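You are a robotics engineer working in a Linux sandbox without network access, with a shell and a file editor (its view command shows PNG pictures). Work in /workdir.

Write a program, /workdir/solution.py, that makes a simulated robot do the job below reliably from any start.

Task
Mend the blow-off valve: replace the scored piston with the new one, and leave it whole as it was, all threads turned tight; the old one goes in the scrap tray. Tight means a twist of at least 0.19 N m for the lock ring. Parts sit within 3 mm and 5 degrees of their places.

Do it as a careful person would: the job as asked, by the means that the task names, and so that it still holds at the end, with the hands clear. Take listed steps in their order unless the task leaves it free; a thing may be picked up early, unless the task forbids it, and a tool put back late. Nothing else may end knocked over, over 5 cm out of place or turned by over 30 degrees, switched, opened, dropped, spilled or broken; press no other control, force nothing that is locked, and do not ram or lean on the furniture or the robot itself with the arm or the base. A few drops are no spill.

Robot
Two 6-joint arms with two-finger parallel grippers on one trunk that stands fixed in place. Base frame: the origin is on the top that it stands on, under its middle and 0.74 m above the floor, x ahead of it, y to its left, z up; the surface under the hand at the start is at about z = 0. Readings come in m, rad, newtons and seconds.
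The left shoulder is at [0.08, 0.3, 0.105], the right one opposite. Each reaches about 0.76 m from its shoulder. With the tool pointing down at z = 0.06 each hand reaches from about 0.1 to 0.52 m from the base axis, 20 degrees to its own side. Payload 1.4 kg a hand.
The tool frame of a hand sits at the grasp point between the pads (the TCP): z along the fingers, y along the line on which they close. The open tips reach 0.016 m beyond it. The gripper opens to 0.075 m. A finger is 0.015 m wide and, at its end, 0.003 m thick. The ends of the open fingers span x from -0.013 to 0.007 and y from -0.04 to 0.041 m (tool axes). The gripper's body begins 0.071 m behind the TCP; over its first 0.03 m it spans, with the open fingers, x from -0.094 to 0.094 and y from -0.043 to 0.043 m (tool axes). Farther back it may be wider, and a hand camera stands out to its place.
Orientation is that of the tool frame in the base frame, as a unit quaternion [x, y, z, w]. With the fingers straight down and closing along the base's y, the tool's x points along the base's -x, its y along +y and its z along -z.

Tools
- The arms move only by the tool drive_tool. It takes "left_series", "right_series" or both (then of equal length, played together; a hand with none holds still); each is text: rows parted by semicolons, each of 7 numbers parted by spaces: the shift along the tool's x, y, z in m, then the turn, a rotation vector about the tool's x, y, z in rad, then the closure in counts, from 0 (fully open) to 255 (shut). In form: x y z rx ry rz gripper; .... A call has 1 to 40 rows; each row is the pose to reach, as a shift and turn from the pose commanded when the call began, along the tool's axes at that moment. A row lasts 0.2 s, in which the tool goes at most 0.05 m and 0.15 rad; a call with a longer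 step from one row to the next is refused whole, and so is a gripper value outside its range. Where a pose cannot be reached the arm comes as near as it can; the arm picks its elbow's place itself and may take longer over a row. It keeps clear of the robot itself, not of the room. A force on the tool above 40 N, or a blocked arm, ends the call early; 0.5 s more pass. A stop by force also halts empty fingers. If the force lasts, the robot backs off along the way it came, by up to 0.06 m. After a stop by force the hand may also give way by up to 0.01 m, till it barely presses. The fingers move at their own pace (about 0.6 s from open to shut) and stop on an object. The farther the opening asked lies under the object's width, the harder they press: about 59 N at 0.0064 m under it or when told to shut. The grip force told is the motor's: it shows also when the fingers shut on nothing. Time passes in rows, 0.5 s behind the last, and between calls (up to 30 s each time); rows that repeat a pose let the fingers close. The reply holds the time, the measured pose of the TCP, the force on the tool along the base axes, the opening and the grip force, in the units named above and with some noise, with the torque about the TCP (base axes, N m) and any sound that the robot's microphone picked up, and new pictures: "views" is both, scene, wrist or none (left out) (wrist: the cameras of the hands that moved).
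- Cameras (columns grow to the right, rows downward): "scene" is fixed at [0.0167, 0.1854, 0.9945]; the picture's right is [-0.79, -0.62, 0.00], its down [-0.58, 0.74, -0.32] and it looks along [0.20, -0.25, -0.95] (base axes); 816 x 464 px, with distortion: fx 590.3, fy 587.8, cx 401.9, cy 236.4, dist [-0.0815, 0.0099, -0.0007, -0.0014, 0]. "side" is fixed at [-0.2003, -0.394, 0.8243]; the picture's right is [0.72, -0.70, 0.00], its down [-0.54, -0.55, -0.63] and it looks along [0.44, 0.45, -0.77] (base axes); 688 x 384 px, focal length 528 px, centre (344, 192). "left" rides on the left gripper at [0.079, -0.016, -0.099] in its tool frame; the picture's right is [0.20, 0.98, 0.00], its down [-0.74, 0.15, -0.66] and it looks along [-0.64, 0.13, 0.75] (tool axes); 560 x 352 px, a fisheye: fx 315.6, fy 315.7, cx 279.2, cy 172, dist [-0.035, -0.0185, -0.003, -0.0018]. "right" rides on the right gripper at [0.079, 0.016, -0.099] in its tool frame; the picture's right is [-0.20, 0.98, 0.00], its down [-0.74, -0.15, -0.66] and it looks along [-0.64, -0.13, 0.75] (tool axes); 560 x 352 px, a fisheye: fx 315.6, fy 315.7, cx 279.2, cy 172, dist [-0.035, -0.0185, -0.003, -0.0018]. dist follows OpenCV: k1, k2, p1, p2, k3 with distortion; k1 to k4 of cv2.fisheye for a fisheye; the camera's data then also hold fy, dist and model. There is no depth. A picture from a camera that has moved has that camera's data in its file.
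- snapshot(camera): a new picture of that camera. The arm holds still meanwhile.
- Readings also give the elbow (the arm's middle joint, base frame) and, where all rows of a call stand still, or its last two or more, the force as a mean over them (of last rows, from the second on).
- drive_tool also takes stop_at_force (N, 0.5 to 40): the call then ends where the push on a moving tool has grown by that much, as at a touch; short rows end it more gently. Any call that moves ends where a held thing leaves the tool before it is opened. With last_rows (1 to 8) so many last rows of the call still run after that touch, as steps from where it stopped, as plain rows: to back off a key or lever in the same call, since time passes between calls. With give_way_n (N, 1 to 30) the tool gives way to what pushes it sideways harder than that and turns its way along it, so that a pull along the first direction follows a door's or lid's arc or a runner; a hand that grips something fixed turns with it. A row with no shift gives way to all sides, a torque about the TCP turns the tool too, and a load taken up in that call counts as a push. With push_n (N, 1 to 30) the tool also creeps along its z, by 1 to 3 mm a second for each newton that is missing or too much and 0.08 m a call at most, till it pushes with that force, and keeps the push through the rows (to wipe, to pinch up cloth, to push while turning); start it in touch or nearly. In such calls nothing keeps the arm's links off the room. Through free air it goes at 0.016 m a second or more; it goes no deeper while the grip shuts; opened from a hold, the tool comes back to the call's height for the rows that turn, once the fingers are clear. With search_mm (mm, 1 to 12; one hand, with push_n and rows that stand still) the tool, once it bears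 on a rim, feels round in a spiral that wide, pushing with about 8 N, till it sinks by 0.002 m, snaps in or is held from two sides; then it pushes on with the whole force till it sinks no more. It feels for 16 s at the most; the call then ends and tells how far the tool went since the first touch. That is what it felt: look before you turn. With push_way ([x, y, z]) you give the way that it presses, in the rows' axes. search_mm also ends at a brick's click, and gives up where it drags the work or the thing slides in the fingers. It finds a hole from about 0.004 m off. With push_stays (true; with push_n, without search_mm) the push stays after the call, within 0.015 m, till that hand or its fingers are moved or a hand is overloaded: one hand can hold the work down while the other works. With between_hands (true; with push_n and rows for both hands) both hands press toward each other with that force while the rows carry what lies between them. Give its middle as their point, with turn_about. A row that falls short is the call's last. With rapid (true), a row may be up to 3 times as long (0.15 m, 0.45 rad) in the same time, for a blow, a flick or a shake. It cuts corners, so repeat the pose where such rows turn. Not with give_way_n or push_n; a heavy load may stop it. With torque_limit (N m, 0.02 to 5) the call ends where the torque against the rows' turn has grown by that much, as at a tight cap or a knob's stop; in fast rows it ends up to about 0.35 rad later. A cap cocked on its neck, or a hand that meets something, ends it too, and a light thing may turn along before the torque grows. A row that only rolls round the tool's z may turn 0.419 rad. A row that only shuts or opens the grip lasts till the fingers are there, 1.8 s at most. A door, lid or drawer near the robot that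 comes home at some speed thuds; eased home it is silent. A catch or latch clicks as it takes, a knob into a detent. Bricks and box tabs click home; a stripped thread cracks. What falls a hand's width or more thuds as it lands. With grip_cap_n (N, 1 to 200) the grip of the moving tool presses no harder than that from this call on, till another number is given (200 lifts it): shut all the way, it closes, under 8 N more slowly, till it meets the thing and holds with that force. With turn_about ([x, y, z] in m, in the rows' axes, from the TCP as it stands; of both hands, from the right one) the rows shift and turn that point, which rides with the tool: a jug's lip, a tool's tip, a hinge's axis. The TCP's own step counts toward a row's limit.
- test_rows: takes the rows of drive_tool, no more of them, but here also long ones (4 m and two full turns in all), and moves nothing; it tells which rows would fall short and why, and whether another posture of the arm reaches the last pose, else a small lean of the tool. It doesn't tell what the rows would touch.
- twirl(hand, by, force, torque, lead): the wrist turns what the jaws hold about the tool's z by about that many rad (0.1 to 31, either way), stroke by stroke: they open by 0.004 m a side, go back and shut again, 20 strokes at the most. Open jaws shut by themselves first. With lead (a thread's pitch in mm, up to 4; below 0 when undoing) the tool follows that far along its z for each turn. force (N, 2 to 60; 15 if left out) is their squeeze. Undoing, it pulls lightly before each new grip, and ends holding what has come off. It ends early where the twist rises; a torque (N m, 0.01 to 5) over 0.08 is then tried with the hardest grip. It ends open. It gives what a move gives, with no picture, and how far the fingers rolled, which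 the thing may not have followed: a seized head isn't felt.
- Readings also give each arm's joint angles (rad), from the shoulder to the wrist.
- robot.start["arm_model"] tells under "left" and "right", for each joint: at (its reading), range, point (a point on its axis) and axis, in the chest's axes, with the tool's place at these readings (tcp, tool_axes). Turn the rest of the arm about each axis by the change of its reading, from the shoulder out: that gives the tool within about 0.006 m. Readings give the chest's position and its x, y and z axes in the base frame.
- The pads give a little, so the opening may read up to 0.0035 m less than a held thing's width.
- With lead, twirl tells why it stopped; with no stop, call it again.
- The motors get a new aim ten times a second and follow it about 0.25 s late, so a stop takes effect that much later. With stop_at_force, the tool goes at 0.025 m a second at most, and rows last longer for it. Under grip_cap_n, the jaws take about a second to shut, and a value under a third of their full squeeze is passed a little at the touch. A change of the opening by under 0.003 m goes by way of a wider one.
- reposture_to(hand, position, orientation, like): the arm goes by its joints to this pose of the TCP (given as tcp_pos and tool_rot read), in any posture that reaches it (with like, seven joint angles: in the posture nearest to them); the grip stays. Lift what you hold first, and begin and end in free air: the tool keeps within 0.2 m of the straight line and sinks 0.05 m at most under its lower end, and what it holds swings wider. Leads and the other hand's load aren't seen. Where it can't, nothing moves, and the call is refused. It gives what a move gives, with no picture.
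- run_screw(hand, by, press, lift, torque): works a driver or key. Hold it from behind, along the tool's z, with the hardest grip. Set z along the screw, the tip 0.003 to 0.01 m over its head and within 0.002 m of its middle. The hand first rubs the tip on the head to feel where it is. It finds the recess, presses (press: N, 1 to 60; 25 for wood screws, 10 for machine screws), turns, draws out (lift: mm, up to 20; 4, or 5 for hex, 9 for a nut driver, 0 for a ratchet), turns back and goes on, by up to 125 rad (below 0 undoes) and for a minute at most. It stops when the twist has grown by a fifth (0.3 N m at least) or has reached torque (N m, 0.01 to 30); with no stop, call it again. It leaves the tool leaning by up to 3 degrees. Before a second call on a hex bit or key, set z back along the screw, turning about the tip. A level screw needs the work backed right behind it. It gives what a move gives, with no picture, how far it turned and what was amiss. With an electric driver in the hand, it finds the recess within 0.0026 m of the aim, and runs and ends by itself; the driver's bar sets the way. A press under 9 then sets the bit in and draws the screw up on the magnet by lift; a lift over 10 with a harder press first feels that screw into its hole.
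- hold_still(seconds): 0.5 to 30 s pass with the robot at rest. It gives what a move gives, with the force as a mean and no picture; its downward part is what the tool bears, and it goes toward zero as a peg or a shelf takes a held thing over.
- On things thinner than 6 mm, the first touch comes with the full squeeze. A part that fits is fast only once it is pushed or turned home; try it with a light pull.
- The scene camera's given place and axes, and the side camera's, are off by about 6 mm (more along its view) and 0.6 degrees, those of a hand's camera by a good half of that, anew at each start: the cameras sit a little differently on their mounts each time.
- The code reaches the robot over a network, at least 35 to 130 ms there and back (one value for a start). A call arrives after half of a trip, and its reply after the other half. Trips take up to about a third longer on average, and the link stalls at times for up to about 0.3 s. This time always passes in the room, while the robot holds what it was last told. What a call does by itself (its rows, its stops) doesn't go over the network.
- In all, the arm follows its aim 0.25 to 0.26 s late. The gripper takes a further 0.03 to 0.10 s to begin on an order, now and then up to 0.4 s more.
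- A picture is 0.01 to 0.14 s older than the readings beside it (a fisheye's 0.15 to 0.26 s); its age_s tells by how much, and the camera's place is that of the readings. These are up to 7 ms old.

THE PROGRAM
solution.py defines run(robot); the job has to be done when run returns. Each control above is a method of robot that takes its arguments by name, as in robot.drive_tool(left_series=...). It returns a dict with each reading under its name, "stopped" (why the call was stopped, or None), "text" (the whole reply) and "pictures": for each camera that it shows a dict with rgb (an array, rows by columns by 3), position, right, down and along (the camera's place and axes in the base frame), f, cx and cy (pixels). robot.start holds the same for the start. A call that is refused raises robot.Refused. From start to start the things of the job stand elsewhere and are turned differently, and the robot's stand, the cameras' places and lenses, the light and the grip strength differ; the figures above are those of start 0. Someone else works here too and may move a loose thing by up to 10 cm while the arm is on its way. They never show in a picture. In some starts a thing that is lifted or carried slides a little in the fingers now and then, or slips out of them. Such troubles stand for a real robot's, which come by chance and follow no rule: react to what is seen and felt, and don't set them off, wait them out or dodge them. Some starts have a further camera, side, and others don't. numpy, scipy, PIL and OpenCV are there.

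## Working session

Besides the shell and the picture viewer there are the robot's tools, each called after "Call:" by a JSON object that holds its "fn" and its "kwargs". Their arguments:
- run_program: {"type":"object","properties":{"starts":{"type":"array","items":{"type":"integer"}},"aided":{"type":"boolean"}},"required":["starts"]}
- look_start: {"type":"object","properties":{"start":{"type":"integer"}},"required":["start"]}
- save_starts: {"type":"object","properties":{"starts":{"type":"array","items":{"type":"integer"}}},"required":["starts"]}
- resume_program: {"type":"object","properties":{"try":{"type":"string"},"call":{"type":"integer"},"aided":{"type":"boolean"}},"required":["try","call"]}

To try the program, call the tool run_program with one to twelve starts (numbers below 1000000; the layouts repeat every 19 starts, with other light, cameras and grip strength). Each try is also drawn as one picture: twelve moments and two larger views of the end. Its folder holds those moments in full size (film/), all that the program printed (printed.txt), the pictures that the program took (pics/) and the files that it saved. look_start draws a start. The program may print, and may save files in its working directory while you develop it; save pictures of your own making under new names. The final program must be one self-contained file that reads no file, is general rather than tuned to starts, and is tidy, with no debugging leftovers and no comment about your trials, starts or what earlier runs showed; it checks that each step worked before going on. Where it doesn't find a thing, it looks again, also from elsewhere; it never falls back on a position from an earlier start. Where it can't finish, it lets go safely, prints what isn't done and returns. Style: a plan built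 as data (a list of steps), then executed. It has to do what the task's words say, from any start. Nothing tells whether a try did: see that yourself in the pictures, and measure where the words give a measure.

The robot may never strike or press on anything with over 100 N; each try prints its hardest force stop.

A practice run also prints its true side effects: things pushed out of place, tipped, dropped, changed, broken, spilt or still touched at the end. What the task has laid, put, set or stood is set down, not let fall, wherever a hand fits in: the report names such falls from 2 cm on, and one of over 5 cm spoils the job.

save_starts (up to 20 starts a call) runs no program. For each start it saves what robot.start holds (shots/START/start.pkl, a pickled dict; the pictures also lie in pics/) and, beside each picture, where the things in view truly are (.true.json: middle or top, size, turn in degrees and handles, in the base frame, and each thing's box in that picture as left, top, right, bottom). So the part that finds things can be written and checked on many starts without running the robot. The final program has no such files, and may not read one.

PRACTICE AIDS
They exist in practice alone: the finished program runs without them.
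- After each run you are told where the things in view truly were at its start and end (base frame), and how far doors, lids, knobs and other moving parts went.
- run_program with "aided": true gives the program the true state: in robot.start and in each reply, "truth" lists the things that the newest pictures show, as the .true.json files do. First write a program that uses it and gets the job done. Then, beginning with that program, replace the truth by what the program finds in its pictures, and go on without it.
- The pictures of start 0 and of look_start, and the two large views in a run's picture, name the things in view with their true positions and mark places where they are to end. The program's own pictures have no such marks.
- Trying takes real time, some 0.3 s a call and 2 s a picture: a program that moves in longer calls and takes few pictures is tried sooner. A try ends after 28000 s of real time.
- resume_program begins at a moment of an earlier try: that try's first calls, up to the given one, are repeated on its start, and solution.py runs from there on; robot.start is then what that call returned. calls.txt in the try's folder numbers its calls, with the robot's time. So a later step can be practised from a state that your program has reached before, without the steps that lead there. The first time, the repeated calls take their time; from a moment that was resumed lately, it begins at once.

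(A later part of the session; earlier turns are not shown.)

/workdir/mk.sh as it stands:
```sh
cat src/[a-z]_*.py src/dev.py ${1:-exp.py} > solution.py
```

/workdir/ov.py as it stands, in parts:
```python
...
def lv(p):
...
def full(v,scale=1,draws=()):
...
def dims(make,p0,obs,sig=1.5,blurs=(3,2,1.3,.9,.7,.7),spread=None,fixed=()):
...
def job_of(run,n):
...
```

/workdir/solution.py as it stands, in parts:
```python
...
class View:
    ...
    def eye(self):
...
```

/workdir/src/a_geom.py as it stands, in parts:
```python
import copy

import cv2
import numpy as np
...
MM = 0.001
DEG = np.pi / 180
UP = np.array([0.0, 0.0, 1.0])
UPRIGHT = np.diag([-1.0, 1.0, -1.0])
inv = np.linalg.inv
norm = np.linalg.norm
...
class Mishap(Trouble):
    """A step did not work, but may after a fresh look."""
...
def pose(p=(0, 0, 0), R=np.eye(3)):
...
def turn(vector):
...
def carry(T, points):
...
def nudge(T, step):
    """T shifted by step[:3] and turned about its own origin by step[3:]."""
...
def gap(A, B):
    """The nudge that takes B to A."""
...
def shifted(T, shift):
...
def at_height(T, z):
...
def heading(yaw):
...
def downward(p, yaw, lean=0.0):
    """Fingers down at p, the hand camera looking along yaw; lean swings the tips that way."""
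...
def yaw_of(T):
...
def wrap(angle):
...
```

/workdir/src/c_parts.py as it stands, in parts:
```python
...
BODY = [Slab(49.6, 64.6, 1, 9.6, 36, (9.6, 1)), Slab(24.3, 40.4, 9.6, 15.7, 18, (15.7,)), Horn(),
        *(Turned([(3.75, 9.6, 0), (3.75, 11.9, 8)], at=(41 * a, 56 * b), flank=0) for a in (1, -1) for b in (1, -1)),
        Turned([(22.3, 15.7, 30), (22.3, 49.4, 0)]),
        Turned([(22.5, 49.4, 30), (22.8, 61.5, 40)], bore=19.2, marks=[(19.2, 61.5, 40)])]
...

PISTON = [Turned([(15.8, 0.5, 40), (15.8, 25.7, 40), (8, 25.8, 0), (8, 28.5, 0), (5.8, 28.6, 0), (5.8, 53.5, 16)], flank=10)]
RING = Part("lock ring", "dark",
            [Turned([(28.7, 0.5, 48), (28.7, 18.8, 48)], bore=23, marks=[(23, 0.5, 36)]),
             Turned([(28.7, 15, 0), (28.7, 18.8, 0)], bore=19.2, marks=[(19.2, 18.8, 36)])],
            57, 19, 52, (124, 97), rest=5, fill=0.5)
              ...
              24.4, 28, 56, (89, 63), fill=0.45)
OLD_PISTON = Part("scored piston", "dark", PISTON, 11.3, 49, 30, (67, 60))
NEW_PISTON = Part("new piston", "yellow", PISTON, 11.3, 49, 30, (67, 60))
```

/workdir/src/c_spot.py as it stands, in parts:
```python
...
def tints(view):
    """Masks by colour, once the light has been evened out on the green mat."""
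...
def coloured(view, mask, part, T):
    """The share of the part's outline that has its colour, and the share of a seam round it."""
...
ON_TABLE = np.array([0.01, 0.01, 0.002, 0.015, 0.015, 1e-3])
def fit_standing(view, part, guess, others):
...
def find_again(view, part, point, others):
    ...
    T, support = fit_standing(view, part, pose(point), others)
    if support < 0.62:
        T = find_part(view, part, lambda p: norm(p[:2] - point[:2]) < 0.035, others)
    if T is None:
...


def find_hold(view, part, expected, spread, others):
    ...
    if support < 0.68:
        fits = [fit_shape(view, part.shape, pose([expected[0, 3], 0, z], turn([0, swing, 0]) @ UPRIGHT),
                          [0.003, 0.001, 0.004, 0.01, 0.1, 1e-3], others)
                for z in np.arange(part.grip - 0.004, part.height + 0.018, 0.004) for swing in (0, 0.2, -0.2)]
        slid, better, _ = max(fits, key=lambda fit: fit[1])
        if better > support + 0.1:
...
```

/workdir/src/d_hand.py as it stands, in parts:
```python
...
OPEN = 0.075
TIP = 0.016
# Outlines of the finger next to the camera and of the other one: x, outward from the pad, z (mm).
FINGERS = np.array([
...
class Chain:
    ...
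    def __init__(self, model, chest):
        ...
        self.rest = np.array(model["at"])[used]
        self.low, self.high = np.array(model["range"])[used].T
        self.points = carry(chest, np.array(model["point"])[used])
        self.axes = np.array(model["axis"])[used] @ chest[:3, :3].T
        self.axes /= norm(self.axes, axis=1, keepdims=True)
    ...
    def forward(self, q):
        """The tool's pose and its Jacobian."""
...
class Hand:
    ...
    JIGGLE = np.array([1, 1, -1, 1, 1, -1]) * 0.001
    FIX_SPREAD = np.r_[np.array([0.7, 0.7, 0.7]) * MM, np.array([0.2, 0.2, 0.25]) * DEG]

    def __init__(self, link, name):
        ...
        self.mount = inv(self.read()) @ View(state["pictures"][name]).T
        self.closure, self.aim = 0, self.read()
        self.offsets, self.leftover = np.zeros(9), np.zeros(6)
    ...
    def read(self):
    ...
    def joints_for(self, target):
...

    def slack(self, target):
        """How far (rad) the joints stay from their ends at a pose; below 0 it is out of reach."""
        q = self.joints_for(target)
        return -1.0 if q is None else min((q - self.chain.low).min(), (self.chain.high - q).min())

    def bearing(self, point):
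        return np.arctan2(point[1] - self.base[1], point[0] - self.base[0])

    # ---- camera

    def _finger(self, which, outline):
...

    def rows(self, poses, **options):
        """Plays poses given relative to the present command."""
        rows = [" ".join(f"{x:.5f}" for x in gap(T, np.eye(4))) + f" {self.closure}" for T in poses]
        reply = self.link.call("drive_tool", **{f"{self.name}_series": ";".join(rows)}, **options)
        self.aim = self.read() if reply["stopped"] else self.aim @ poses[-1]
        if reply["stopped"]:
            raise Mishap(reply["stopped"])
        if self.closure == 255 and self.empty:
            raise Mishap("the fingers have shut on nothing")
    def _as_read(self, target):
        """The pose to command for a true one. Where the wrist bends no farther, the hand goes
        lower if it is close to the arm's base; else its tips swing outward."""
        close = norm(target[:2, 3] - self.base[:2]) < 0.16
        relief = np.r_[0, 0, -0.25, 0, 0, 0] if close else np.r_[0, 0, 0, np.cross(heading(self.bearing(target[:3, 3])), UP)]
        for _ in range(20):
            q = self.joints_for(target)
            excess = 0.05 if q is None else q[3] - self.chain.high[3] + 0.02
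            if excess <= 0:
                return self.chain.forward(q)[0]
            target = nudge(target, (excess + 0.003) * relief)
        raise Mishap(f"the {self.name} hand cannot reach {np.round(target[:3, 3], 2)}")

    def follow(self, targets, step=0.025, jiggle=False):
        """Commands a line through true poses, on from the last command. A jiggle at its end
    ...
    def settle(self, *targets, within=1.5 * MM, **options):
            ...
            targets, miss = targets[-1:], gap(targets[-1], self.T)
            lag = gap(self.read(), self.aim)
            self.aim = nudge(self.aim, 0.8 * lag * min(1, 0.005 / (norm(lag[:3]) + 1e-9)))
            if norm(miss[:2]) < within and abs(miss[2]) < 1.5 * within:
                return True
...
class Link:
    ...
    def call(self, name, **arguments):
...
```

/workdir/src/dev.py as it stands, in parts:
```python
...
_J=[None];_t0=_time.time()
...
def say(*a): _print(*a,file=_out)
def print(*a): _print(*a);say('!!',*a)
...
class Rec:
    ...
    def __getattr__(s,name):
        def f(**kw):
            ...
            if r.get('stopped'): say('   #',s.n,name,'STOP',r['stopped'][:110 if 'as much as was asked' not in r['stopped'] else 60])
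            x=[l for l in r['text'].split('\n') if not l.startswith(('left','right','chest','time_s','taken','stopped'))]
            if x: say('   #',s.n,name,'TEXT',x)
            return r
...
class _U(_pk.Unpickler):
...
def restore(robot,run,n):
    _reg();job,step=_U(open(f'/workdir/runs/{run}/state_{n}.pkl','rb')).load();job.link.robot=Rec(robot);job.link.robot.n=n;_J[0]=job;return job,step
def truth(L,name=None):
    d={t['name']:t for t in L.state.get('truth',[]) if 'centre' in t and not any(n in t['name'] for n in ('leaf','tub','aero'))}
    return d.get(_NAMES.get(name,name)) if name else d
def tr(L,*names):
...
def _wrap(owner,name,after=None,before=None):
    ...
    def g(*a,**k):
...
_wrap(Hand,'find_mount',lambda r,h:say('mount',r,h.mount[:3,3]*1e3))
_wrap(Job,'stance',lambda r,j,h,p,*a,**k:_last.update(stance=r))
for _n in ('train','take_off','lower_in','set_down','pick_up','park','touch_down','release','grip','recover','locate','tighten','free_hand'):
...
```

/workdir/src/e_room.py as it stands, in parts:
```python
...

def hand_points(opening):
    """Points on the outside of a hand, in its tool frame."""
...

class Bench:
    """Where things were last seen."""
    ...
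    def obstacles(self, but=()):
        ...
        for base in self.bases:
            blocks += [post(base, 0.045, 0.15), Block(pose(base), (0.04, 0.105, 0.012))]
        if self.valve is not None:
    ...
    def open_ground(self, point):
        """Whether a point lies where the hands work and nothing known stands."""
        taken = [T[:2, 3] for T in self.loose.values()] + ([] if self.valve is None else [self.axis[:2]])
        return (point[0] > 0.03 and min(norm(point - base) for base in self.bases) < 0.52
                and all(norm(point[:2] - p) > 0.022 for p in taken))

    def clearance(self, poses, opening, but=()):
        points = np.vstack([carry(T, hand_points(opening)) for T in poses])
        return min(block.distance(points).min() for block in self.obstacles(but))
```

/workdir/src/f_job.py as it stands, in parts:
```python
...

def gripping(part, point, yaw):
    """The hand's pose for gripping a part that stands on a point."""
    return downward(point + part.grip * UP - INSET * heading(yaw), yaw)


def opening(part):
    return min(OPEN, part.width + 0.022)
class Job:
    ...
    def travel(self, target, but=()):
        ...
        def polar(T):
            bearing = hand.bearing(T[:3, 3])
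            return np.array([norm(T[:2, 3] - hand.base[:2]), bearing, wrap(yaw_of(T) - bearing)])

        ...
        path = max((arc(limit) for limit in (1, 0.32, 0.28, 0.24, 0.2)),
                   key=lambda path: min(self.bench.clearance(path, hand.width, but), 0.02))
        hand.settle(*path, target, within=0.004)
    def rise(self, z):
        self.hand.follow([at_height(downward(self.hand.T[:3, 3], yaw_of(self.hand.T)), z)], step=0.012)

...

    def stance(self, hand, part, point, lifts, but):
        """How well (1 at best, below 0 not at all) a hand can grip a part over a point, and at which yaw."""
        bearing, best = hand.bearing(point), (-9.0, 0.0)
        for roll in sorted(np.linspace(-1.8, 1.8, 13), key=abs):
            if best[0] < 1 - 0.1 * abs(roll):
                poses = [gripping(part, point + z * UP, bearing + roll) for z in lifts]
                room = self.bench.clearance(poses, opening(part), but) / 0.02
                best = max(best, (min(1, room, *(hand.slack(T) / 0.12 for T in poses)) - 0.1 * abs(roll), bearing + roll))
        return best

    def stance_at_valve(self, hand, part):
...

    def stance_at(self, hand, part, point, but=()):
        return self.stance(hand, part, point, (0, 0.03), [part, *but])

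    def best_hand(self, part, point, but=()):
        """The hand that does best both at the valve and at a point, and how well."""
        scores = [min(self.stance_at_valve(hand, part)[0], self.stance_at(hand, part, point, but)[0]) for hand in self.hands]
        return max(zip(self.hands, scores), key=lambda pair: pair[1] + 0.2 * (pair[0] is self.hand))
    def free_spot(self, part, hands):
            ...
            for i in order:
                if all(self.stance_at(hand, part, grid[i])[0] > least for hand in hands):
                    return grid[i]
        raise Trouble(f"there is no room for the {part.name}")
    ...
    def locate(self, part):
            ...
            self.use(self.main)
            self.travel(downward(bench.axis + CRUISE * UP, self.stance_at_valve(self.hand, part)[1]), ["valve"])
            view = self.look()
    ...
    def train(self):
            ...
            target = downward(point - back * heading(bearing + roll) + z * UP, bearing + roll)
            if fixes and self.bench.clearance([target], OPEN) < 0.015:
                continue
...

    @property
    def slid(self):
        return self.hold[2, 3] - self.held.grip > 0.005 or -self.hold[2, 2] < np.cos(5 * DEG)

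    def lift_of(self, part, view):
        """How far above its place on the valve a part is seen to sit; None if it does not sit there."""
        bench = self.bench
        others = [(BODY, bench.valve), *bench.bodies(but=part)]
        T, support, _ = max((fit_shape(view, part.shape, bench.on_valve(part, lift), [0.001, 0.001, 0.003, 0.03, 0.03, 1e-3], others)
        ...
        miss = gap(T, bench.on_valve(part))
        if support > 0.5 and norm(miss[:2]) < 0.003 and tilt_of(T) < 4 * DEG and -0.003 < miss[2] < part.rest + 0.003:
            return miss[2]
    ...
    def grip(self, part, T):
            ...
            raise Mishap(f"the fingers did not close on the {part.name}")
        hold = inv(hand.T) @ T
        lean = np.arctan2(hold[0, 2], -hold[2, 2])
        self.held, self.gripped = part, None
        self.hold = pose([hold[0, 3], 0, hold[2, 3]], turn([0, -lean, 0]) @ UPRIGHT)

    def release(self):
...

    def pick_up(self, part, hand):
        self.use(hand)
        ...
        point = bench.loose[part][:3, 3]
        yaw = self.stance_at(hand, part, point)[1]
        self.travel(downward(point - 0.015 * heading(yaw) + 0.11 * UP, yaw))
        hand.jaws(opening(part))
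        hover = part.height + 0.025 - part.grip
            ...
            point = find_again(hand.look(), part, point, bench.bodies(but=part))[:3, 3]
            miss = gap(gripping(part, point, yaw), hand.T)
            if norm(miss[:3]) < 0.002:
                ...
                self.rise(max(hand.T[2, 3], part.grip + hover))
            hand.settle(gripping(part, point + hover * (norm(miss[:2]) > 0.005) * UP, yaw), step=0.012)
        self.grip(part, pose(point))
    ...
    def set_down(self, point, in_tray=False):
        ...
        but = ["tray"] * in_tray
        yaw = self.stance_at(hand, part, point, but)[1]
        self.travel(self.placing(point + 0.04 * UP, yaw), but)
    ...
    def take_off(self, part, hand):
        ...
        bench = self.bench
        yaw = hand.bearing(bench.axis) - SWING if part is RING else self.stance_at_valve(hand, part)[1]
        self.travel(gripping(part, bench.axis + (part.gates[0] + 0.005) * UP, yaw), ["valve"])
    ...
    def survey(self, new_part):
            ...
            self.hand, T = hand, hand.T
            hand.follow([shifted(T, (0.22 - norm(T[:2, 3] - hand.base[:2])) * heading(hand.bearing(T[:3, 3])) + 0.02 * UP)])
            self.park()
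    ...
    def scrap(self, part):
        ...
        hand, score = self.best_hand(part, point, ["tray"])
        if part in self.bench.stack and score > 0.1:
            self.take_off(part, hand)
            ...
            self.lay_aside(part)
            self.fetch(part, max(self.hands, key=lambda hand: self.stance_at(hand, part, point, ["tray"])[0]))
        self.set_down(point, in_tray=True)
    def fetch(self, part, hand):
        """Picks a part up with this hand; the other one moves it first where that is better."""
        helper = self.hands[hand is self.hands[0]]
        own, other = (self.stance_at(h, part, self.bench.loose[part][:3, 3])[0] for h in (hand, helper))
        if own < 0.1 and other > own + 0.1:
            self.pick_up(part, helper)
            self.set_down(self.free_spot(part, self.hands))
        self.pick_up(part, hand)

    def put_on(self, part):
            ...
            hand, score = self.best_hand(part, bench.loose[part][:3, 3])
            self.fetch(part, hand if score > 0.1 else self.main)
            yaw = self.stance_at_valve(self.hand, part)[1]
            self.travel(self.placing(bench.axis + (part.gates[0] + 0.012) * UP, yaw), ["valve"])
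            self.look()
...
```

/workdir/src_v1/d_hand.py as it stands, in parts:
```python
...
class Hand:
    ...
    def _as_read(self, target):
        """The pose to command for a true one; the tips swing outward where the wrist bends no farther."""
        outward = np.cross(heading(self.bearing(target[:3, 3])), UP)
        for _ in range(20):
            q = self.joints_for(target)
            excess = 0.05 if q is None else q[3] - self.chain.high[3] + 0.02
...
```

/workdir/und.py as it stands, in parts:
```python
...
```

```bash
cd /workdir && cat > a6.py <<'E'
exec(open('ov.py').read())
import re
def make(r0=15.8,z0=.5,rt=15,zt=25.9,rs=5.8,rc=4.4,zc=54):
    return [Turned([(r0,z0,40),(r0,24.8,0),(rt,zt,40),(7,zt+.1,0),(7,28.5,0),(rs,28.6,0),(rs,52.5,0),(rc,zc,16)],flank=10)]
obs=[];kinds=[]
for s in 2,3,4,6,11,12,16,17,18:
    txt=open(f'runs/013_start{s}/out.txt').read()
    fs=sorted(glob.glob(f'runs/013_start{s}/views/*_[lr]_*.pkl'))
    held=[i for i,f in enumerate(fs) if 'newpiston' in f]
    v=lv(fs[held[-1]+1]);
    # the view after release at the valve: refit the valve first
    V,_,_=fit_shape(v,BODY,v.V,[0.003]*3+[0.01]*3,[(PISTON,shifted(v.V,.03*UP))],reach=10)
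    obs.append((v,shifted(V,.03*V[:3,2]),[(BODY,V)],[.0005,.0005,.0003,.003,.003,1e-3]));kinds.append('valve')
    v=lv(fs[held[0]+1]);H=v.T@inv(v.mount)
    obs.append((v,H@v.hold,[],[.001,.001,.002,.01,.01,1e-3]));kinds.append('held')
    v=lv(fs[held[0]-2]);T,_=fit_standing(v,NEW_PISTON,v.loose['new piston'],[])
    obs.append((v,T,[],[.01,.01,.002,.005,.005,1e-3]));kinds.append('table')
sh,Ts=dims(make,dict(r0=15.8,z0=.5,rt=15,zt=25.9,rs=5.8,rc=4.4,zc=54),obs,fixed=('z0',))
for name,shape in ('old',PISTON),('new',sh),('nom',make()):
    print(name)
    for kind in 'valve','held','table':
        R=[]
        for (v,T,o,sp),k in zip(obs,kinds):
            if k==kind:
                T1,s,_=fit_shape(v,shape,T,{'valve':[0.001,0.001,0.003,0.03,0.03,1e-3],'held':[.003,.001,.003,.01,.02,1e-3],'table':ON_TABLE}[k],o)
                H=v.T@inv(v.mount);g=gap(T1,T);Rh=H[:3,:3]
                R.append(np.r_[s,g[:3]@Rh*1e3,g[3:]@Rh/DEG,(T1[:3,2]@Rh)[:2]/DEG if k=='held' else T1[:2,2]@Rh[:2,:2]/DEG])
        print(' ',kind,np.mean(R,0),np.std(R,0))
E
python3 a6.py
```

```text
{'r0': '15.47±0.04', 'z0': '0.50±0.00', 'rt': '15.48±0.03', 'zt': '25.18±0.16', 'rs': '5.72±0.04', 'rc': '4.42±0.03', 'zc': '54.63±0.16'} [0.8  0.77 0.73 0.81 0.8  0.75 0.79 0.81 0.78 0.8  0.81 0.81 0.82 0.82 0.73 0.83 0.79 0.73 0.8  0.83 0.73 0.79 0.83 0.77 0.82 0.8  0.73]
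old
  valve [ 0.79 -1.93  0.22  3.12  0.04 -0.15  0.    0.12  0.05] [0.01 0.38 0.33 0.68 0.36 0.28 0.   0.29 0.26]
  held [ 0.82  0.36 -0.05 -0.06 -0.14 -0.16 -0.    1.06 -0.12] [0.01 0.24 0.09 1.58 0.25 0.21 0.01 0.38 0.29]
  table [ 0.75 -0.01  0.   -0.11  0.01 -0.14 -0.    0.81 -0.16] [0.03 0.08 0.03 0.23 0.06 0.09 0.   0.31 0.49]
new
  valve [ 0.82 -1.25  0.19  1.04 -0.03 -0.51  0.    0.48 -0.02] [0.02 0.36 0.23 0.64 0.17 0.2  0.   0.28 0.14]
  held [ 0.82  1.56 -0.19 -2.   -0.   -0.03 -0.    0.92  0.01] [0.02 0.28 0.32 1.51 0.14 0.22 0.   0.43 0.25]
  table [ 0.75  1.4  -0.16 -2.94  0.06  0.04  0.    0.63 -0.11] [0.03 0.09 0.22 0.24 0.06 0.14 0.   0.35 0.48]
nom
  valve [ 0.78  0.55  0.11 -1.53 -0.1  -0.14 -0.    0.11 -0.08] [0.02 0.24 0.24 0.42 0.2  0.2  0.   0.25 0.14]
  held [ 0.82  0.94 -0.13 -1.7  -0.09  0.28 -0.    0.61 -0.07] [0.02 0.26 0.2  1.52 0.25 0.32 0.01 0.43 0.26]
  table [ 0.72  0.59 -0.06 -2.13  0.06  0.3   0.    0.37 -0.11] [0.04 0.15 0.14 0.33 0.08 0.15 0.   0.34 0.44]
```

```bash
cd /workdir && python3 - <<'E'
s=open('a6.py').read()
s=s.replace("sh,Ts=dims(make,dict(r0=15.8,z0=.5,rt=15,zt=25.9,rs=5.8,rc=4.4,zc=54),obs,fixed=('z0',))\n","")
s=s.replace("('old',PISTON),('new',sh),('nom',make())","('a',make(rt=15.4,zt=25.6)),('b',make(rt=15.3,zt=25.9,zc=54.3)),('c',make(rt=15.5,zt=25.9,zc=54.3))")
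exec(s)
E
```

```text
a
  valve [ 0.81 -0.64  0.14  0.78 -0.01  0.21 -0.   -0.24  0.01] [0.01 0.3  0.15 0.52 0.23 0.21 0.   0.28 0.17]
  held [ 0.82  0.39 -0.04 -0.49 -0.11  0.91 -0.   -0.02 -0.09] [0.02 0.4  0.15 1.34 0.6  0.51 0.01 0.59 0.6 ]
  table [ 0.73  0.07 -0.01 -0.84  0.11  0.73  0.   -0.06 -0.06] [0.03 0.26 0.1  0.48 0.14 0.18 0.   0.35 0.4 ]
b
  valve [ 0.81 -0.37  0.13  0.44 -0.02  0.06 -0.   -0.1  -0.01] [0.01 0.29 0.12 0.49 0.21 0.2  0.   0.26 0.15]
  held [ 0.82  0.37 -0.05 -0.44 -0.12  0.71 -0.    0.18 -0.11] [0.01 0.34 0.12 1.32 0.45 0.43 0.01 0.53 0.44]
  table [ 0.73  0.08 -0.03 -0.82  0.11  0.53  0.    0.14 -0.06] [0.03 0.22 0.09 0.44 0.11 0.17 0.   0.35 0.42]
c
  valve [ 0.82 -0.84  0.16  1.57  0.01  0.35 -0.   -0.39  0.03] [0.01 0.27 0.17 0.49 0.26 0.25 0.   0.31 0.2 ]
  held [ 0.81  0.13  0.    0.17 -0.13  0.95 -0.   -0.06 -0.11] [0.01 0.39 0.14 1.27 0.65 0.53 0.01 0.62 0.66]
  table [ 0.73 -0.15 -0.01 -0.1   0.13  0.79  0.   -0.12 -0.05] [0.03 0.29 0.11 0.54 0.13 0.2  0.   0.36 0.39]
```

```bash
cd /workdir && rm -rf src_v2 && cp -r src src_v2 && python3 - <<'E'
def sub(f,*pairs):
    s=open(f).read()
    for a,b in pairs:
        assert s.count(a)==1,(f,a,s.count(a))
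        s=s.replace(a,b)
    open(f,'w').write(s)
sub('src/a_geom.py',("import copy\n","import copy\nfrom collections import namedtuple\n"))
sub('src/c_parts.py',
('PISTON = [Turned([(15.8, 0.5, 40), (15.8, 25.7, 40), (8, 25.8, 0), (8, 28.5, 0), (5.8, 28.6, 0), (5.8, 53.5, 16)], flank=10)]',
 'PISTON = [Turned([(15.8, 0.5, 40), (15.8, 24.8, 0), (15.3, 25.9, 40), (7, 26, 0), (7, 28.5, 0), (5.8, 28.6, 0),\n                  (5.8, 52.5, 0), (4.4, 54.3, 16)], flank=10)]'),
('"dark", PISTON, 11.3, 49,','"dark", PISTON, 11.3, 51,'),('"yellow", PISTON, 11.3, 49,','"yellow", PISTON, 11.3, 51,'))
sub('src/c_spot.py',
('''    if support < 0.62:
        T = find_part''','''    if support < (0.48 if coloured(view, tints(view)[part.tint], part, T)[0] > max(part.fill, 0.5) else 0.62):
        T = find_part'''),
('''        fits = [fit_shape(view, part.shape, pose([expected[0, 3], 0, z], turn([0, swing, 0]) @ UPRIGHT),
                          [0.003, 0.001, 0.004, 0.01, 0.1, 1e-3], others)
                for z in np.arange(part.grip - 0.004, part.height + 0.018, 0.004) for swing in (0, 0.2, -0.2)]
''','''        gripped = expected @ pose(norm(expected[:3, 3]) * UP)
        fits = [fit_shape(view, part.shape, gripped @ pose(-z * UP, turn([0, swing, 0])), [0.003, 0.001, 0.004, 0.01, 0.1, 1e-3], others)
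                for z in np.arange(part.grip - 0.004, part.height + 0.018, 0.004) for swing in (0, 0.2, -0.2)]
'''))
sub('src/d_hand.py',
('''        self.low, self.high = np.array(model["range"])[used].T
''','''        self.low, self.high = np.array(model["range"])[used].T
        self.low[2] = BENT_ELBOW
'''),
('''TIP = 0.016
''','''BENT_ELBOW = 0.46
'''),
('''    FIX_SPREAD =''','''    MOST_SAG = np.array([0.003, 0.003, 0.006, 0.01, 0.01, 0.01])
    FIX_SPREAD ='''),
('self.closure, self.aim = 0, self.read()','self.closure, self.aim, self.sag = 0, self.read(), np.zeros(6)'),
('''    def slack(self, target):
        """How far (rad) the joints stay from their ends at a pose; below 0 it is out of reach."""
        q = self.joints_for(target)
        return -1.0 if q is None else min((q - self.chain.low).min(), (self.chain.high - q).min())
''','''    def slack(self, q):
        """How far (rad) each joint may still go, both as it reads and as it truly stands."""
        if q is None:
            return np.full(6, -0.1)
        both = np.array([q, q + self.offsets[:6]])
        return np.minimum(both - self.chain.low, self.chain.high - both).min(0) - 0.04
'''),
('''    # ---- camera
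''','''    def hull(self, opening):
        """Points on the outside of the hand, in its tool frame."""
        half = opening / MM / 2
        fingers = [[x, side * y, z] for z, back, thick in ((16, -8, 3), (0, -20, 6), (-20, -35, 12), (-40, -60, 21), (-65, -94, 28))
                   for x in np.linspace(6, back, 4) for y in (half, half + thick) for side in (1, -1)]
        body = [[x, y, z] for x in (6, -44, -94) for y in (-45, 0, 45) for z in (-71, -100)]
        wrist = [[r * np.cos(a) - 44, r * np.sin(a), z] for r, z in ((35, -140), (70, -200), (70, -240)) for a in np.arange(8) * np.pi / 4]
        camera = [[x, y * self.side, z] for x in (60, 97) for y in (-34, -16, 3) for z in (-85, -120)]
        return np.array(fingers + body + wrist + camera) * MM

    # ---- camera
'''),
('''        self.aim = self.read() if reply["stopped"] else self.aim @ poses[-1]
        if reply["stopped"]:
            raise Mishap(reply["stopped"])
''','''        stop = reply["stopped"] or "out of reach" in reply["text"] and f"the {self.name} hand fell short"
        self.aim = self.read() if stop else self.aim @ poses[-1]
        if stop:
            raise Mishap(stop)
'''),
('''        """The pose to command for a true one. Where the wrist bends no farther, the hand goes
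        lower if it is close to the arm's base; else its tips swing outward."""''',
'''        """The pose to command for a true one. Where wrist or elbow go no farther, the hand goes
        lower if it is close to the arm's base; else its tips swing outward."""'''),
('''        for _ in range(20):
            q = self.joints_for(target)
            excess = 0.05 if q is None else q[3] - self.chain.high[3] + 0.02
            if excess <= 0:
                return self.chain.forward(q)[0]
            target = nudge(target, (excess + 0.003) * relief)
''','''        for _ in range(25):
            q = self.joints_for(target)
            lack = -self.slack(q)[2:4].min()
            if lack <= 0:
                return nudge(self.chain.forward(q)[0], self.sag)
            target = nudge(target, min(lack + 0.003, 0.05) * relief)
'''),
('''            lag = gap(self.read(), self.aim)
            self.aim = nudge(self.aim, 0.8 * lag * min(1, 0.005 / (norm(lag[:3]) + 1e-9)))
''','''            self.sag = np.clip(0.2 * self.sag + 0.8 * gap(self.aim, self.read()), -self.MOST_SAG, self.MOST_SAG)
'''))
s=open('src/e_room.py').read()
a=s.index('def hand_points');b=s.index('class Bench')
open('src/e_room.py','w').write(s[:a]+s[b:])
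sub('src/e_room.py',
('blocks += [post(base, 0.045, 0.15), Block','blocks += [post(base, 0.062, 0.145), post(base, 0.03, 0.2), Block'),
('''    def clearance(self, poses, opening, but=()):
        points = np.vstack([carry(T, hand_points(opening)) for T in poses])
''','''    def clearance(self, hull, poses, but=()):
        points = np.vstack([carry(T, hull) for T in poses])
'''),
('''        taken = [T[:2, 3] for T in self.loose.values()] + ([] if self.valve is None else [self.axis[:2]])
        return (point[0] > 0.03 and min(norm(point - base) for base in self.bases) < 0.52
                and all(norm(point[:2] - p) > 0.022 for p in taken))
''','''        return (point[0] > 0.03 and min(norm(point - base) for base in self.bases) < 0.56
                and Block(self.valve, (0.05, 0.065, 0.016)).distance(point) > 0
                and all(norm(point[:2] - T[:2, 3]) > 0.022 for T in self.loose.values()))
'''))
sub('src/f_job.py',
('''

def gripping(part, point, yaw):
    """The hand's pose for gripping a part that stands on a point."""
    return downward(point + part.grip * UP - INSET * heading(yaw), yaw)
''','''LEANS = (0, -0.15, 0.3, 0.55)
FAIR = 0.3

Stance = namedtuple("Stance", "score yaw lean")


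def gripping(part, point, yaw, lean=0.0):
    """The hand's pose for gripping a part that stands on a point."""
    return downward(point + part.grip * UP - INSET * heading(yaw), yaw, lean)
'''),
('self.bench.clearance(path, hand.width, but)','self.bench.clearance(hand.hull(hand.width), path, but)'),
('self.hand.follow([at_height(downward(self.hand.T[:3, 3], yaw_of(self.hand.T)), z)], step=0.012)','self.hand.follow([at_height(self.hand.T, z)], step=0.012)'),
('''    def stance(self, hand, part, point, lifts, but):
        """How well (1 at best, below 0 not at all) a hand can grip a part over a point, and at which yaw."""
        bearing, best = hand.bearing(point), (-9.0, 0.0)
        for roll in sorted(np.linspace(-1.8, 1.8, 13), key=abs):
            if best[0] < 1 - 0.1 * abs(roll):
                poses = [gripping(part, point + z * UP, bearing + roll) for z in lifts]
                room = self.bench.clearance(poses, opening(part), but) / 0.02
                best = max(best, (min(1, room, *(hand.slack(T) / 0.12 for T in poses)) - 0.1 * abs(roll), bearing + roll))
        return best
''','''    def stance(self, hand, part, point, lifts, but, leans=(0,)):
        """The best way for a hand to grip a part over a point. Its score is 1 at most; below 0 it cannot be done."""
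        bearing, hull, best = hand.bearing(point), hand.hull(opening(part)), Stance(-99.0, 0.0, 0.0)
        for lean in leans:
            for roll in sorted(np.linspace(-1.8, 1.8, 13), key=abs):
                cost = 0.1 * abs(roll) + (0.15 + 0.3 * abs(lean)) * (lean != leans[0])
                if best.score < 1 - cost:
                    poses = [gripping(part, point + z * UP, bearing + roll, lean) for z in lifts]
                    room = self.bench.clearance(hull, poses, but) / 0.02
                    slack = hand.slack(hand.joints_for(poses[0])).min() / 0.1
                    best = max(best, Stance(min(1, room, slack) - cost, bearing + roll, lean))
        return best
'''),
('''    def stance_at(self, hand, part, point, but=()):
        return self.stance(hand, part, point, (0, 0.03), [part, *but])
''','''    def stance_at(self, hand, part, point, but=(), leans=(0,)):
        return self.stance(hand, part, point, (0, 0.03), [part, *but], leans)
'''),
('min(self.stance_at_valve(hand, part)[0], self.stance_at(hand, part, point, but)[0])','min(self.stance_at_valve(hand, part).score, self.stance_at(hand, part, point, but).score)'),
('''                if all(self.stance_at(hand, part, grid[i])[0] > least for hand in hands):
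''','''                if all(self.stance_at(hand, part, grid[i], leans=[self.lean * (hand is self.hand)]).score > least for hand in hands):
'''),
('self.stance_at_valve(self.hand, part)[1]), ["valve"])','self.stance_at_valve(self.hand, part).yaw), ["valve"])'),
('self.bench.clearance([target], OPEN)','self.bench.clearance(hand.hull(OPEN), [target])'),
('''    @property
    def slid(self):
''','''    @property
    def lean(self):
        """How far the fingers lean against what they hold."""
        return np.arctan2(self.hold[0, 2], -self.hold[2, 2]) if self.held else 0.0

    @property
    def slid(self):
'''),
('''or -self.hold[2, 2] < np.cos(5 * DEG)''','''or abs(self.lean) > 5 * DEG'''),
('-0.003 < miss[2] < part.rest + 0.003','-0.004 < miss[2] < part.rest + 0.003'),
('''        hold = inv(hand.T) @ T
        lean = np.arctan2(hold[0, 2], -hold[2, 2])
        self.held, self.gripped = part, None
        self.hold = pose([hold[0, 3], 0, hold[2, 3]], turn([0, -lean, 0]) @ UPRIGHT)
''','''        self.held, self.hold, self.gripped = part, inv(hand.T) @ T, None
        self.hold = pose(self.hold[:3, 3] * [1, 0, 1], turn([0, -self.lean, 0]) @ UPRIGHT)
'''),
('''        yaw = self.stance_at(hand, part, point)[1]
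        self.travel(downward(point - 0.015 * heading(yaw) + 0.11 * UP, yaw))
''','''        _, yaw, lean = self.stance_at(hand, part, point, leans=leans)
        self.travel(gripping(part, point, yaw, max(lean, 0)) @ pose([0.014, 0, part.grip - 0.11]))
'''),
('def pick_up(self, part, hand):','def pick_up(self, part, hand, leans=(0,)):'),
('miss = gap(gripping(part, point, yaw), hand.T)','miss = gap(gripping(part, point, yaw, lean), hand.T)'),
('(norm(miss[:2]) > 0.005) * UP, yaw), step','(norm(miss[:2]) > 0.005) * UP, yaw, lean), step'),
('yaw = self.stance_at(hand, part, point, but)[1]','yaw = self.stance_at(hand, part, point, but, [self.lean]).yaw'),
('if part is RING else self.stance_at_valve(hand, part)[1]','if part is RING else self.stance_at_valve(hand, part).yaw'),
('if part in self.bench.stack and score > 0.1:','if part in self.bench.stack and score > FAIR:'),
('key=lambda hand: self.stance_at(hand, part, point, ["tray"])[0]))','key=lambda hand: self.stance_at(hand, part, point, ["tray"]).score))'),
('''        """Picks a part up with this hand; the other one moves it first where that is better."""
        helper = self.hands[hand is self.hands[0]]
        own, other = (self.stance_at(h, part, self.bench.loose[part][:3, 3])[0] for h in (hand, helper))
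        if own < 0.1 and other > own + 0.1:
            self.pick_up(part, helper)
            self.set_down(self.free_spot(part, self.hands))
''','''        """Picks a part up with this hand, fingers upright. If it stands badly for that, it is moved first."""
        point = self.bench.loose[part][:3, 3]
        score = self.stance_at(hand, part, point).score
        if score < FAIR:
            better, mover = max(((self.stance_at(h, part, point, leans=LEANS).score, h) for h in self.hands), key=lambda pair: pair[0])
            if better > score + 0.1:
                self.pick_up(part, mover, LEANS)
                self.set_down(self.free_spot(part, {mover, hand}))
'''),
('hand if score > 0.1 else self.main','hand if score > FAIR else self.main'),
('yaw = self.stance_at_valve(self.hand, part)[1]\n','yaw = self.stance_at_valve(self.hand, part).yaw\n'))
E
grep -n "TIP\b\|\]\[1\]\|)\[1\]\|)\[0\]" src/f_job.py src/d_hand.py | cut -c1-150
cat > a7.py <<'E'
exec(open('ov.py').read())
j=job_of('013_start10',163)
for h in j.hands: h.sag=np.zeros(6);h.chain.low[2]=BENT_ELBOW
T=gripping(NEW_PISTON,np.zeros(3),0.4,0.3);j.held=NEW_PISTON;j.hold=inv(T)@pose(R=turn(0.4*UP));print('lean',j.lean,j.hold)
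print(pose(j.hold[:3, 3] * [1, 0, 1], turn([0, -j.lean, 0]) @ UPRIGHT));j.held=None
p=j.bench.loose[NEW_PISTON][:3,3]
for off in 0,.1,-.1:
  for h in j.hands:
    o=h.offsets.copy();h.offsets[3]=off;h.offsets[6]=off*.28
    s=j.stance_at(h,NEW_PISTON,p);s2=j.stance_at(h,NEW_PISTON,p,leans=LEANS)
    print(off,h.name,s.score,wrap(s.yaw-h.bearing(p)),'|',s2.score,wrap(s2.yaw-h.bearing(p)),s2.lean);h.offsets=o
E
python3 a7.py
```

```text
src/d_hand.py:99:        bend = self.chain.forward(q + self.offsets[:6])[0] @ inv(self.chain.forward(q)[0])
src/d_hand.py:108:        H = np.c_[self.chain.forward(self.joints + self.offsets[:6])[1], np.eye(6)[:, :3]]
src/d_hand.py:170:                border = np.vstack([line(a, b, 5, 0)[0] for a, b in zip(points, np.roll(points, -1, 0))])
src/d_hand.py:172:        covered[int(view.project([0.03, 0, -0.062])[1]):] = 1
src/d_hand.py:198:                return nudge(self.chain.forward(q)[0], self.sag)
src/d_hand.py:213:            path += [self.chain.forward(q + swing * self.JIGGLE)[0] for swing in (16, -12, 8, -4)]
lean -0.29999999999999993 [[-0.96  0.   -0.3   0.01]
 [ 0.    1.    0.   -0.  ]
 [ 0.3   0.   -0.96  0.05]
 [ 0.    0.    0.    1.  ]]
[[-0.96  0.   -0.3   0.01]
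 [ 0.    1.    0.   -0.  ]
 [ 0.3   0.   -0.96  0.05]
 [ 0.    0.    0.    1.  ]]
0 left -0.04061679834440768 0.8999999999999995 | 0.2003172000898909 0.8999999999999995 -0.15
0 right -1.0205327181460353 0.0 | -0.05797768644593709 0.9000000000000004 0.55
0.1 left -0.04061679834440768 0.8999999999999995 | 0.2003172000898909 0.8999999999999995 -0.15
0.1 right -1.0205327181460353 0.0 | -0.05797768644593709 0.9000000000000004 0.55
-0.1 left -0.04061679834440768 0.8999999999999995 | 0.2003172000898909 0.8999999999999995 -0.15
-0.1 right -1.0205327181460353 0.0 | -0.46048161402068855 0.6000000000000001 0.55
```

```bash
cd /workdir && cat > sub.py <<'E'
def sub(f,*pairs):
    s=open(f).read()
    for a,b in pairs:
        assert s.count(a)==1,(f,a,s.count(a))
        s=s.replace(a,b)
    open(f,'w').write(s)
E
python3 - <<'E'
from sub import sub
sub('src/e_room.py',('blocks += [post(base, 0.062, 0.145), post(base, 0.03, 0.2), Block','blocks += [post(base, 0.045, 0.15), Block'))
sub('src/d_hand.py',
('''    def rows(self, poses, **options):
        """Plays poses given relative to the present command."""
        rows = [" ".join(f"{x:.5f}" for x in gap(T, np.eye(4))) + f" {self.closure}" for T in poses]
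        reply = self.link.call("drive_tool", **{f"{self.name}_series": ";".join(rows)}, **options)
''','''    def _series(self, poses):
        rows = [" ".join(f"{x:.5f}" for x in gap(T, np.eye(4))) + f" {self.closure}" for T in poses]
        return {f"{self.name}_series": ";".join(rows)}

    def reaches(self, target):
        """Whether the robot lets the hand go to a pose, and a little nearer its base, without meeting itself."""
        if self.radius(target) > 0.18:
            return True
        bearing = self.bearing(target[:3, 3])
        way = [downward(self.base + 0.22 * heading(a) + 0.12 * UP, a) for a in np.linspace(self.bearing(self.aim[:3, 3]), bearing, 4)]
        way += [shifted(target, step * heading(bearing)) for step in (0.07, -0.008)]
        return "fall short" not in self.link.call("test_rows", **self._series([inv(self.aim) @ self._as_read(T) for T in way]))["text"]

    def rows(self, poses, **options):
        """Plays poses given relative to the present command."""
        reply = self.link.call("drive_tool", **self._series(poses), **options)
'''),
('''    def bearing(self, point):
''','''    def radius(self, T):
        return norm(T[:2, 3] - self.base[:2])

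    def bearing(self, point):
'''),
('''        close = norm(target[:2, 3] - self.base[:2]) < 0.16
        relief = np.r_[0, 0, -0.25, 0, 0, 0] if close else np.r_[0, 0, 0, np.cross(heading(self.bearing(target[:3, 3])), UP)]
''','''        outward = np.cross(heading(self.bearing(target[:3, 3])), UP)
        relief = np.r_[0, 0, -0.25, 0, 0, 0] if self.radius(target) < 0.16 else np.r_[0, 0, 0, outward]
'''))
sub('src/f_job.py',
('np.arctan2(self.hold[0, 2], -self.hold[2, 2]) if self.held','np.arctan2(self.hold[2, 0], -self.hold[2, 2]) if self.held'),
('turn([0, -self.lean, 0]) @ UPRIGHT','turn([0, self.lean, 0]) @ UPRIGHT'),
('''                    best = max(best, Stance(min(1, room, slack) - cost, bearing + roll, lean))
''','''                    score = min(1, room, slack) - cost
                    if score > best.score:
                        best = max(best, Stance(score if score < 0 or hand.reaches(poses[0]) else -1.0, bearing + roll, lean))
'''),
('np.array([norm(T[:2, 3] - hand.base[:2]), bearing','np.array([hand.radius(T), bearing'),
('(0.22 - norm(T[:2, 3] - hand.base[:2]))','(0.22 - hand.radius(T))'))
sub('src/dev.py',
("if not l.startswith(('left','right','chest','time_s','taken','stopped'))]","if not l.startswith(('left','right','chest','time_s','taken','stopped')) or 'out of reach' in l]"),
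("            if x: say(","            if x and name!='test_rows': say("),
("_wrap(Job,'stance',lambda r,j,h,p,*a,**k:_last.update(stance=r))","_wrap(Job,'stance',lambda r,j,h,p,pt,*a,**k:say('      stance',h.name[0],p.name,pt*1e3,'r %.0f score %.2f roll %.1f lean %.2f'%(norm(pt[:2]-h.base[:2])*1e3,r.score,wrap(r.yaw-h.bearing(pt)),r.lean)))"),
("job.link.robot.n=n;_J[0]=job;return job,step","""job.link.robot.n=n;_J[0]=job
    for h in job.hands:
        if not hasattr(h,'sag'): h.sag=np.zeros(6);h.chain.low[2]=BENT_ELBOW
    return job,step"""))
E
cat > exp10.py <<'E'
@guarded
def run(robot):
    job,step=restore(robot,'013_start10',163)
    play(job,step,step+1)
E
sh mk.sh exp10.py; python3 und.py solution.py
```

```text
set()
```

Call:
{"fn": "resume_program", "kwargs": {"try": "013_start10", "call": 163, "aided": true}}

```text
start 10: the program ran to its end; ended at 354 s after 34 calls; force stops 0; side effects: none; picture: runs/015_start10/film.png
truly, at the start (base frame, m): new piston middle [0.14, 0.243, 0.027], turned 153.0 degrees; valve dome middle [0.315, 0.08, 0.088], turned -90.0 degrees; lock ring middle [0.315, 0.08, 0.062], turned -90.0 degrees; scrap top [0.3, -0.11, 0.004], turned -90.0 degrees; scrap tray middle [0.3, -0.11, 0.015], turned -90.0 degrees; leaflet middle [0.544, 0.092, 0.133], turned -95.0 degrees; aerosol can middle [0.73, -0.48, 0.098], turned -76.0 degrees
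truly, at the end (base frame, m): new piston middle [0.315, 0.08, 0.057], turned 115.0 degrees; piston spring middle [0.187, -0.008, 0.016], turned -116.0 degrees; spring seat middle [0.205, 0.171, 0.008], turned -92.0 degrees; valve dome middle [0.31, 0.228, 0.031], turned -65.0 degrees; lock ring middle [0.173, 0.08, 0.01], turned -175.0 degrees; scored piston middle [0.3, -0.104, 0.031], turned 148.0 degrees; scrap top [0.3, -0.11, 0.004], turned -90.0 degrees; scrap tray middle [0.3, -0.11, 0.015], turned -90.0 degrees; leaflet middle [0.544, 0.092, 0.133], turned -95.0 degrees
```

```bash
cd /workdir && cut -c1-190 runs/015_start10/out.txt
```

```text
kept 163 
== 6 put_on new piston real 1 cpu 0
      stance l new piston [311.5  79.9  -0. ] r 334 score 1.00 roll 0.0 lean 0.00
      stance l new piston [138.1 239.6  -0.4] r 99 score 0.46 roll 0.6 lean 0.00
      stance r new piston [311.5  79.9  -0. ] r 456 score 0.68 roll 1.8 lean 0.00
      stance r new piston [138.1 239.6  -0.4] r 545 score -1.00 roll 0.0 lean 0.00
      stance l new piston [138.1 239.6  -0.4] r 99 score 0.46 roll 0.6 lean 0.00
-- pick_up new piston left
      stance l new piston [138.1 239.6  -0.4] r 99 score 0.46 roll 0.6 lean 0.00
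#170 40 t318 l [-137.1  110.3  155. ] tilt [ 0.5 -0.3] roll 40 F [1.7, -2.2, 1.7] Tz 0.0 w 33.0 0.0
#171 11 t321 l [-189.6  160.8  111. ] tilt [-0.  -0.1] roll 40 F [-1.5, 1.4, -2.4] Tz 0.06 w 33.0 0.1
#172 1 t321 l [-189.3  160.7  111. ] tilt [ 0.1 -0.2] roll 40 F [0.8, -0.7, -0.1] Tz 0.02 w 33.0 0.0
      fit scored piston 0.71 [-2.9  2.1  3.7  0.6 -0.1  0. ] at [135.2 241.7   3.3]
      colour new piston 0.89 0.00
      found new piston [135.2 241.7   3.3]
      truth new piston [140 243  27] y153 t0
#174 2 t322 l [-189.5  160.1  110.9] tilt [ 0.1 -0.2] roll 41 F [1.3, 0.3, 0.2] Tz 0.0 w 33.0 0.1
#175 8 t325 l [-178.3  161.4   83.4] tilt [ 0.2 -0.3] roll 35 F [-3.5, -0.8, -3.6] Tz 0.08 w 33.0 0.0
      fit scored piston 0.73 [-0.2  0.1 -0.3  0.2 -0.2 -0. ] at [135.1 241.7   3. ]
      colour new piston 0.89 0.00
      found new piston [135.1 241.7   3. ]
      truth new piston [140 243  27] y153 t0
#177 8 t327 l [-176.6  162.6   52.8] tilt [ 0.1 -0.1] roll 34 F [0.4, -1.3, 0.1] Tz -0.02 w 33.0 0.0
      fit scored piston 0.78 [ 0.4 -0.1 -1.6  0.5  0.1 -0. ] at [135.4 241.7   1.4]
      colour new piston 0.83 0.00
      found new piston [135.4 241.7   1.4]
      truth new piston [140 243  27] y153 t0
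-- grip new piston
#179 1 {'grip_cap_n': 35} t329 l [-176.8  162.1   52.9] tilt [ 0.1 -0.1] roll 34 F [-1.1, -1.0, 0.0] Tz -0.02 w 11.2 29.5
      truth new piston [140 243  27] y153 t1
      fit scored piston 0.80 [ 0.  -0.2 -0.3  0.1  0.  -0. ] at [-0.6 -0.2 51.2]
      hold [-0.6 -0.2 51.2] lean -0.2
#181 4 t331 l [-177.8  161.8   76.7] tilt [0.2 0.2] roll 35 F [-2.2, 1.2, -5.4] Tz 0.04 w 10.9 29.9 part [-177.1  161.7   25.6]
      stance l new piston [311.5  79.9  -0. ] r 334 score 1.00 roll 0.0 lean 0.00
#182 28 t337 l [ -1.2  -0.3 129.6] tilt [-0.1  0.1] roll 0 F [-0.3, 0.7, -1.1] Tz -0.02 w 10.9 35.3 part [-1.  -0.7 78.4]
      truth new piston [314  80 105] y115 t0
      fit scored piston 0.84 [ 0.1  0.1  0.   0.2  0.1 -0. ] at [-0.5 -0.2 51.2]
      hold [-0.5 -0.2 51.2] lean -0.3
      fit valve 0.81 [ 0.1 -0.3  0.1 -0.  -0.2  0.1] at 
-- lower_in new piston
#184 6 t339 l [ -1.3   0.5 118. ] tilt [0.3 0.2] roll -0 F [-5.2, 5.0, -4.1] Tz -0.04 w 10.9 35.4 part [-0.8  0.2 66.8]
      truth new piston [314  81  94] y115 t0
      fit scored piston 0.80 [ 0.2  0.  -0.3  0.3 -0.1 -0. ] at [-0.5 -0.2 50.9]
      hold [-0.5 -0.2 50.9] lean -0.1
      fit valve 0.82 [-0.6 -0.4 -0.3 -0.   0.1 -0.3] at 
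#186 6 t341 l [  0.7   0.1 111.5] tilt [0.5 0.3] roll 0 F [0.8, -0.3, -1.0] Tz 0.0 w 10.9 35.8 part [ 1.3 -0.2 60.6]
      truth new piston [315  80  87] y115 t0
      fit scored piston 0.82 [-0.1  0.   0.3  0.2  0.2 -0. ] at [-0.7 -0.2 51.5]
      hold [-0.7 -0.2 51.5] lean -0.3
      fit valve 0.81 [ 0.8  0.1  0.2 -0.  -0.   0. ] at 
#188 6 t343 l [ -1.2   0.3 110.2] tilt [0.4 0. ] roll -0 F [-4.4, 4.2, -2.0] Tz -0.03 w 10.9 35.6 part [-0.4 -0.2 58.7]
      truth new piston [314  81  86] y115 t0
      fit scored piston 0.81 [-0.1  0.1  0.4  0.2  0.2  0. ] at [-0.8 -0.2 51.6]
      hold [-0.8 -0.2 51.6] lean -0.3
      fit valve 0.81 [-0.2 -0.8 -0.4  0.1 -0.1 -0.1] at 
-- touch_down
#190 8 t346 l [-0.8  2.4 99.1] tilt [ 0.3 -0.2] roll 0 F [-6.4, 4.4, -4.9] Tz 0.06 w 10.9 35.4 part [-0.1  1.6 47.5]
#191 8 t348 l [-0.8  1.1 88.7] tilt [0.4 0.1] roll 0 F [-0.3, 1.1, -2.2] Tz 0.04 w 10.9 35.7 part [ 0.   0.6 37.1]
#192 8 t350 l [-0.6  1.4 81.6] tilt [ 0.7 -0.4] roll 0 F [-1.0, 1.7, -0.2] Tz -0.01 w 10.9 35.3 part [ 0.5  0.5 30. ]
#193 2 t352 l [-0.9  1.5 82.1] tilt [ 0.7 -0.2] roll 0 F [-2.3, 0.0, -1.4] Tz 0.0 w 10.9 36.1 part [ 0.2  0.7 30.5]
      truth new piston [315  81  57] y115 t1
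      fit scored piston 0.80 [-0.2  0.2  0.5 -0.1  0.1  0. ] at [-0.8 -0.  51.7]
      hold [-0.8 -0.  51.7] lean -0.3
      fit valve 0.80 [-0.3  0.7  0.4 -0.   0.2  0. ] at 
-- release
#195 1 t353 l [ 0.   0.1 82.4] tilt [ 1.  -0.4] roll 0 F [-1.9, 1.3, -0.9] Tz 0.01 w 33.0 0.0
#196 4 t354 l [  0.1   0.4 113.7] tilt [ 0.9 -0.4] roll 0 F [5.2, -3.6, 2.0] Tz -0.01 w 33.0 0.1
      fit valve 0.82 [ 0.6 -0.6 -0.  -0.1 -0.1 -0.1] at 
      fit scored piston 0.81 [ 0.7 -0.1 -0.8 -0.1 -0.  -0. ] at [312.2  79.7  29.2]
      fit scored piston 0.81 [ 0.6 -0.1 -4.5 -0.1 -0.   0. ] at [312.1  79.8  29.4]
      lift_of new piston -0.0008227460899318008
      truth new piston [315  80  57] y115 t0
kept 197 
== end real 96 cpu 4
```

```bash
cd /workdir && sh mk.sh && python3 und.py solution.py
```

```text
set()
```

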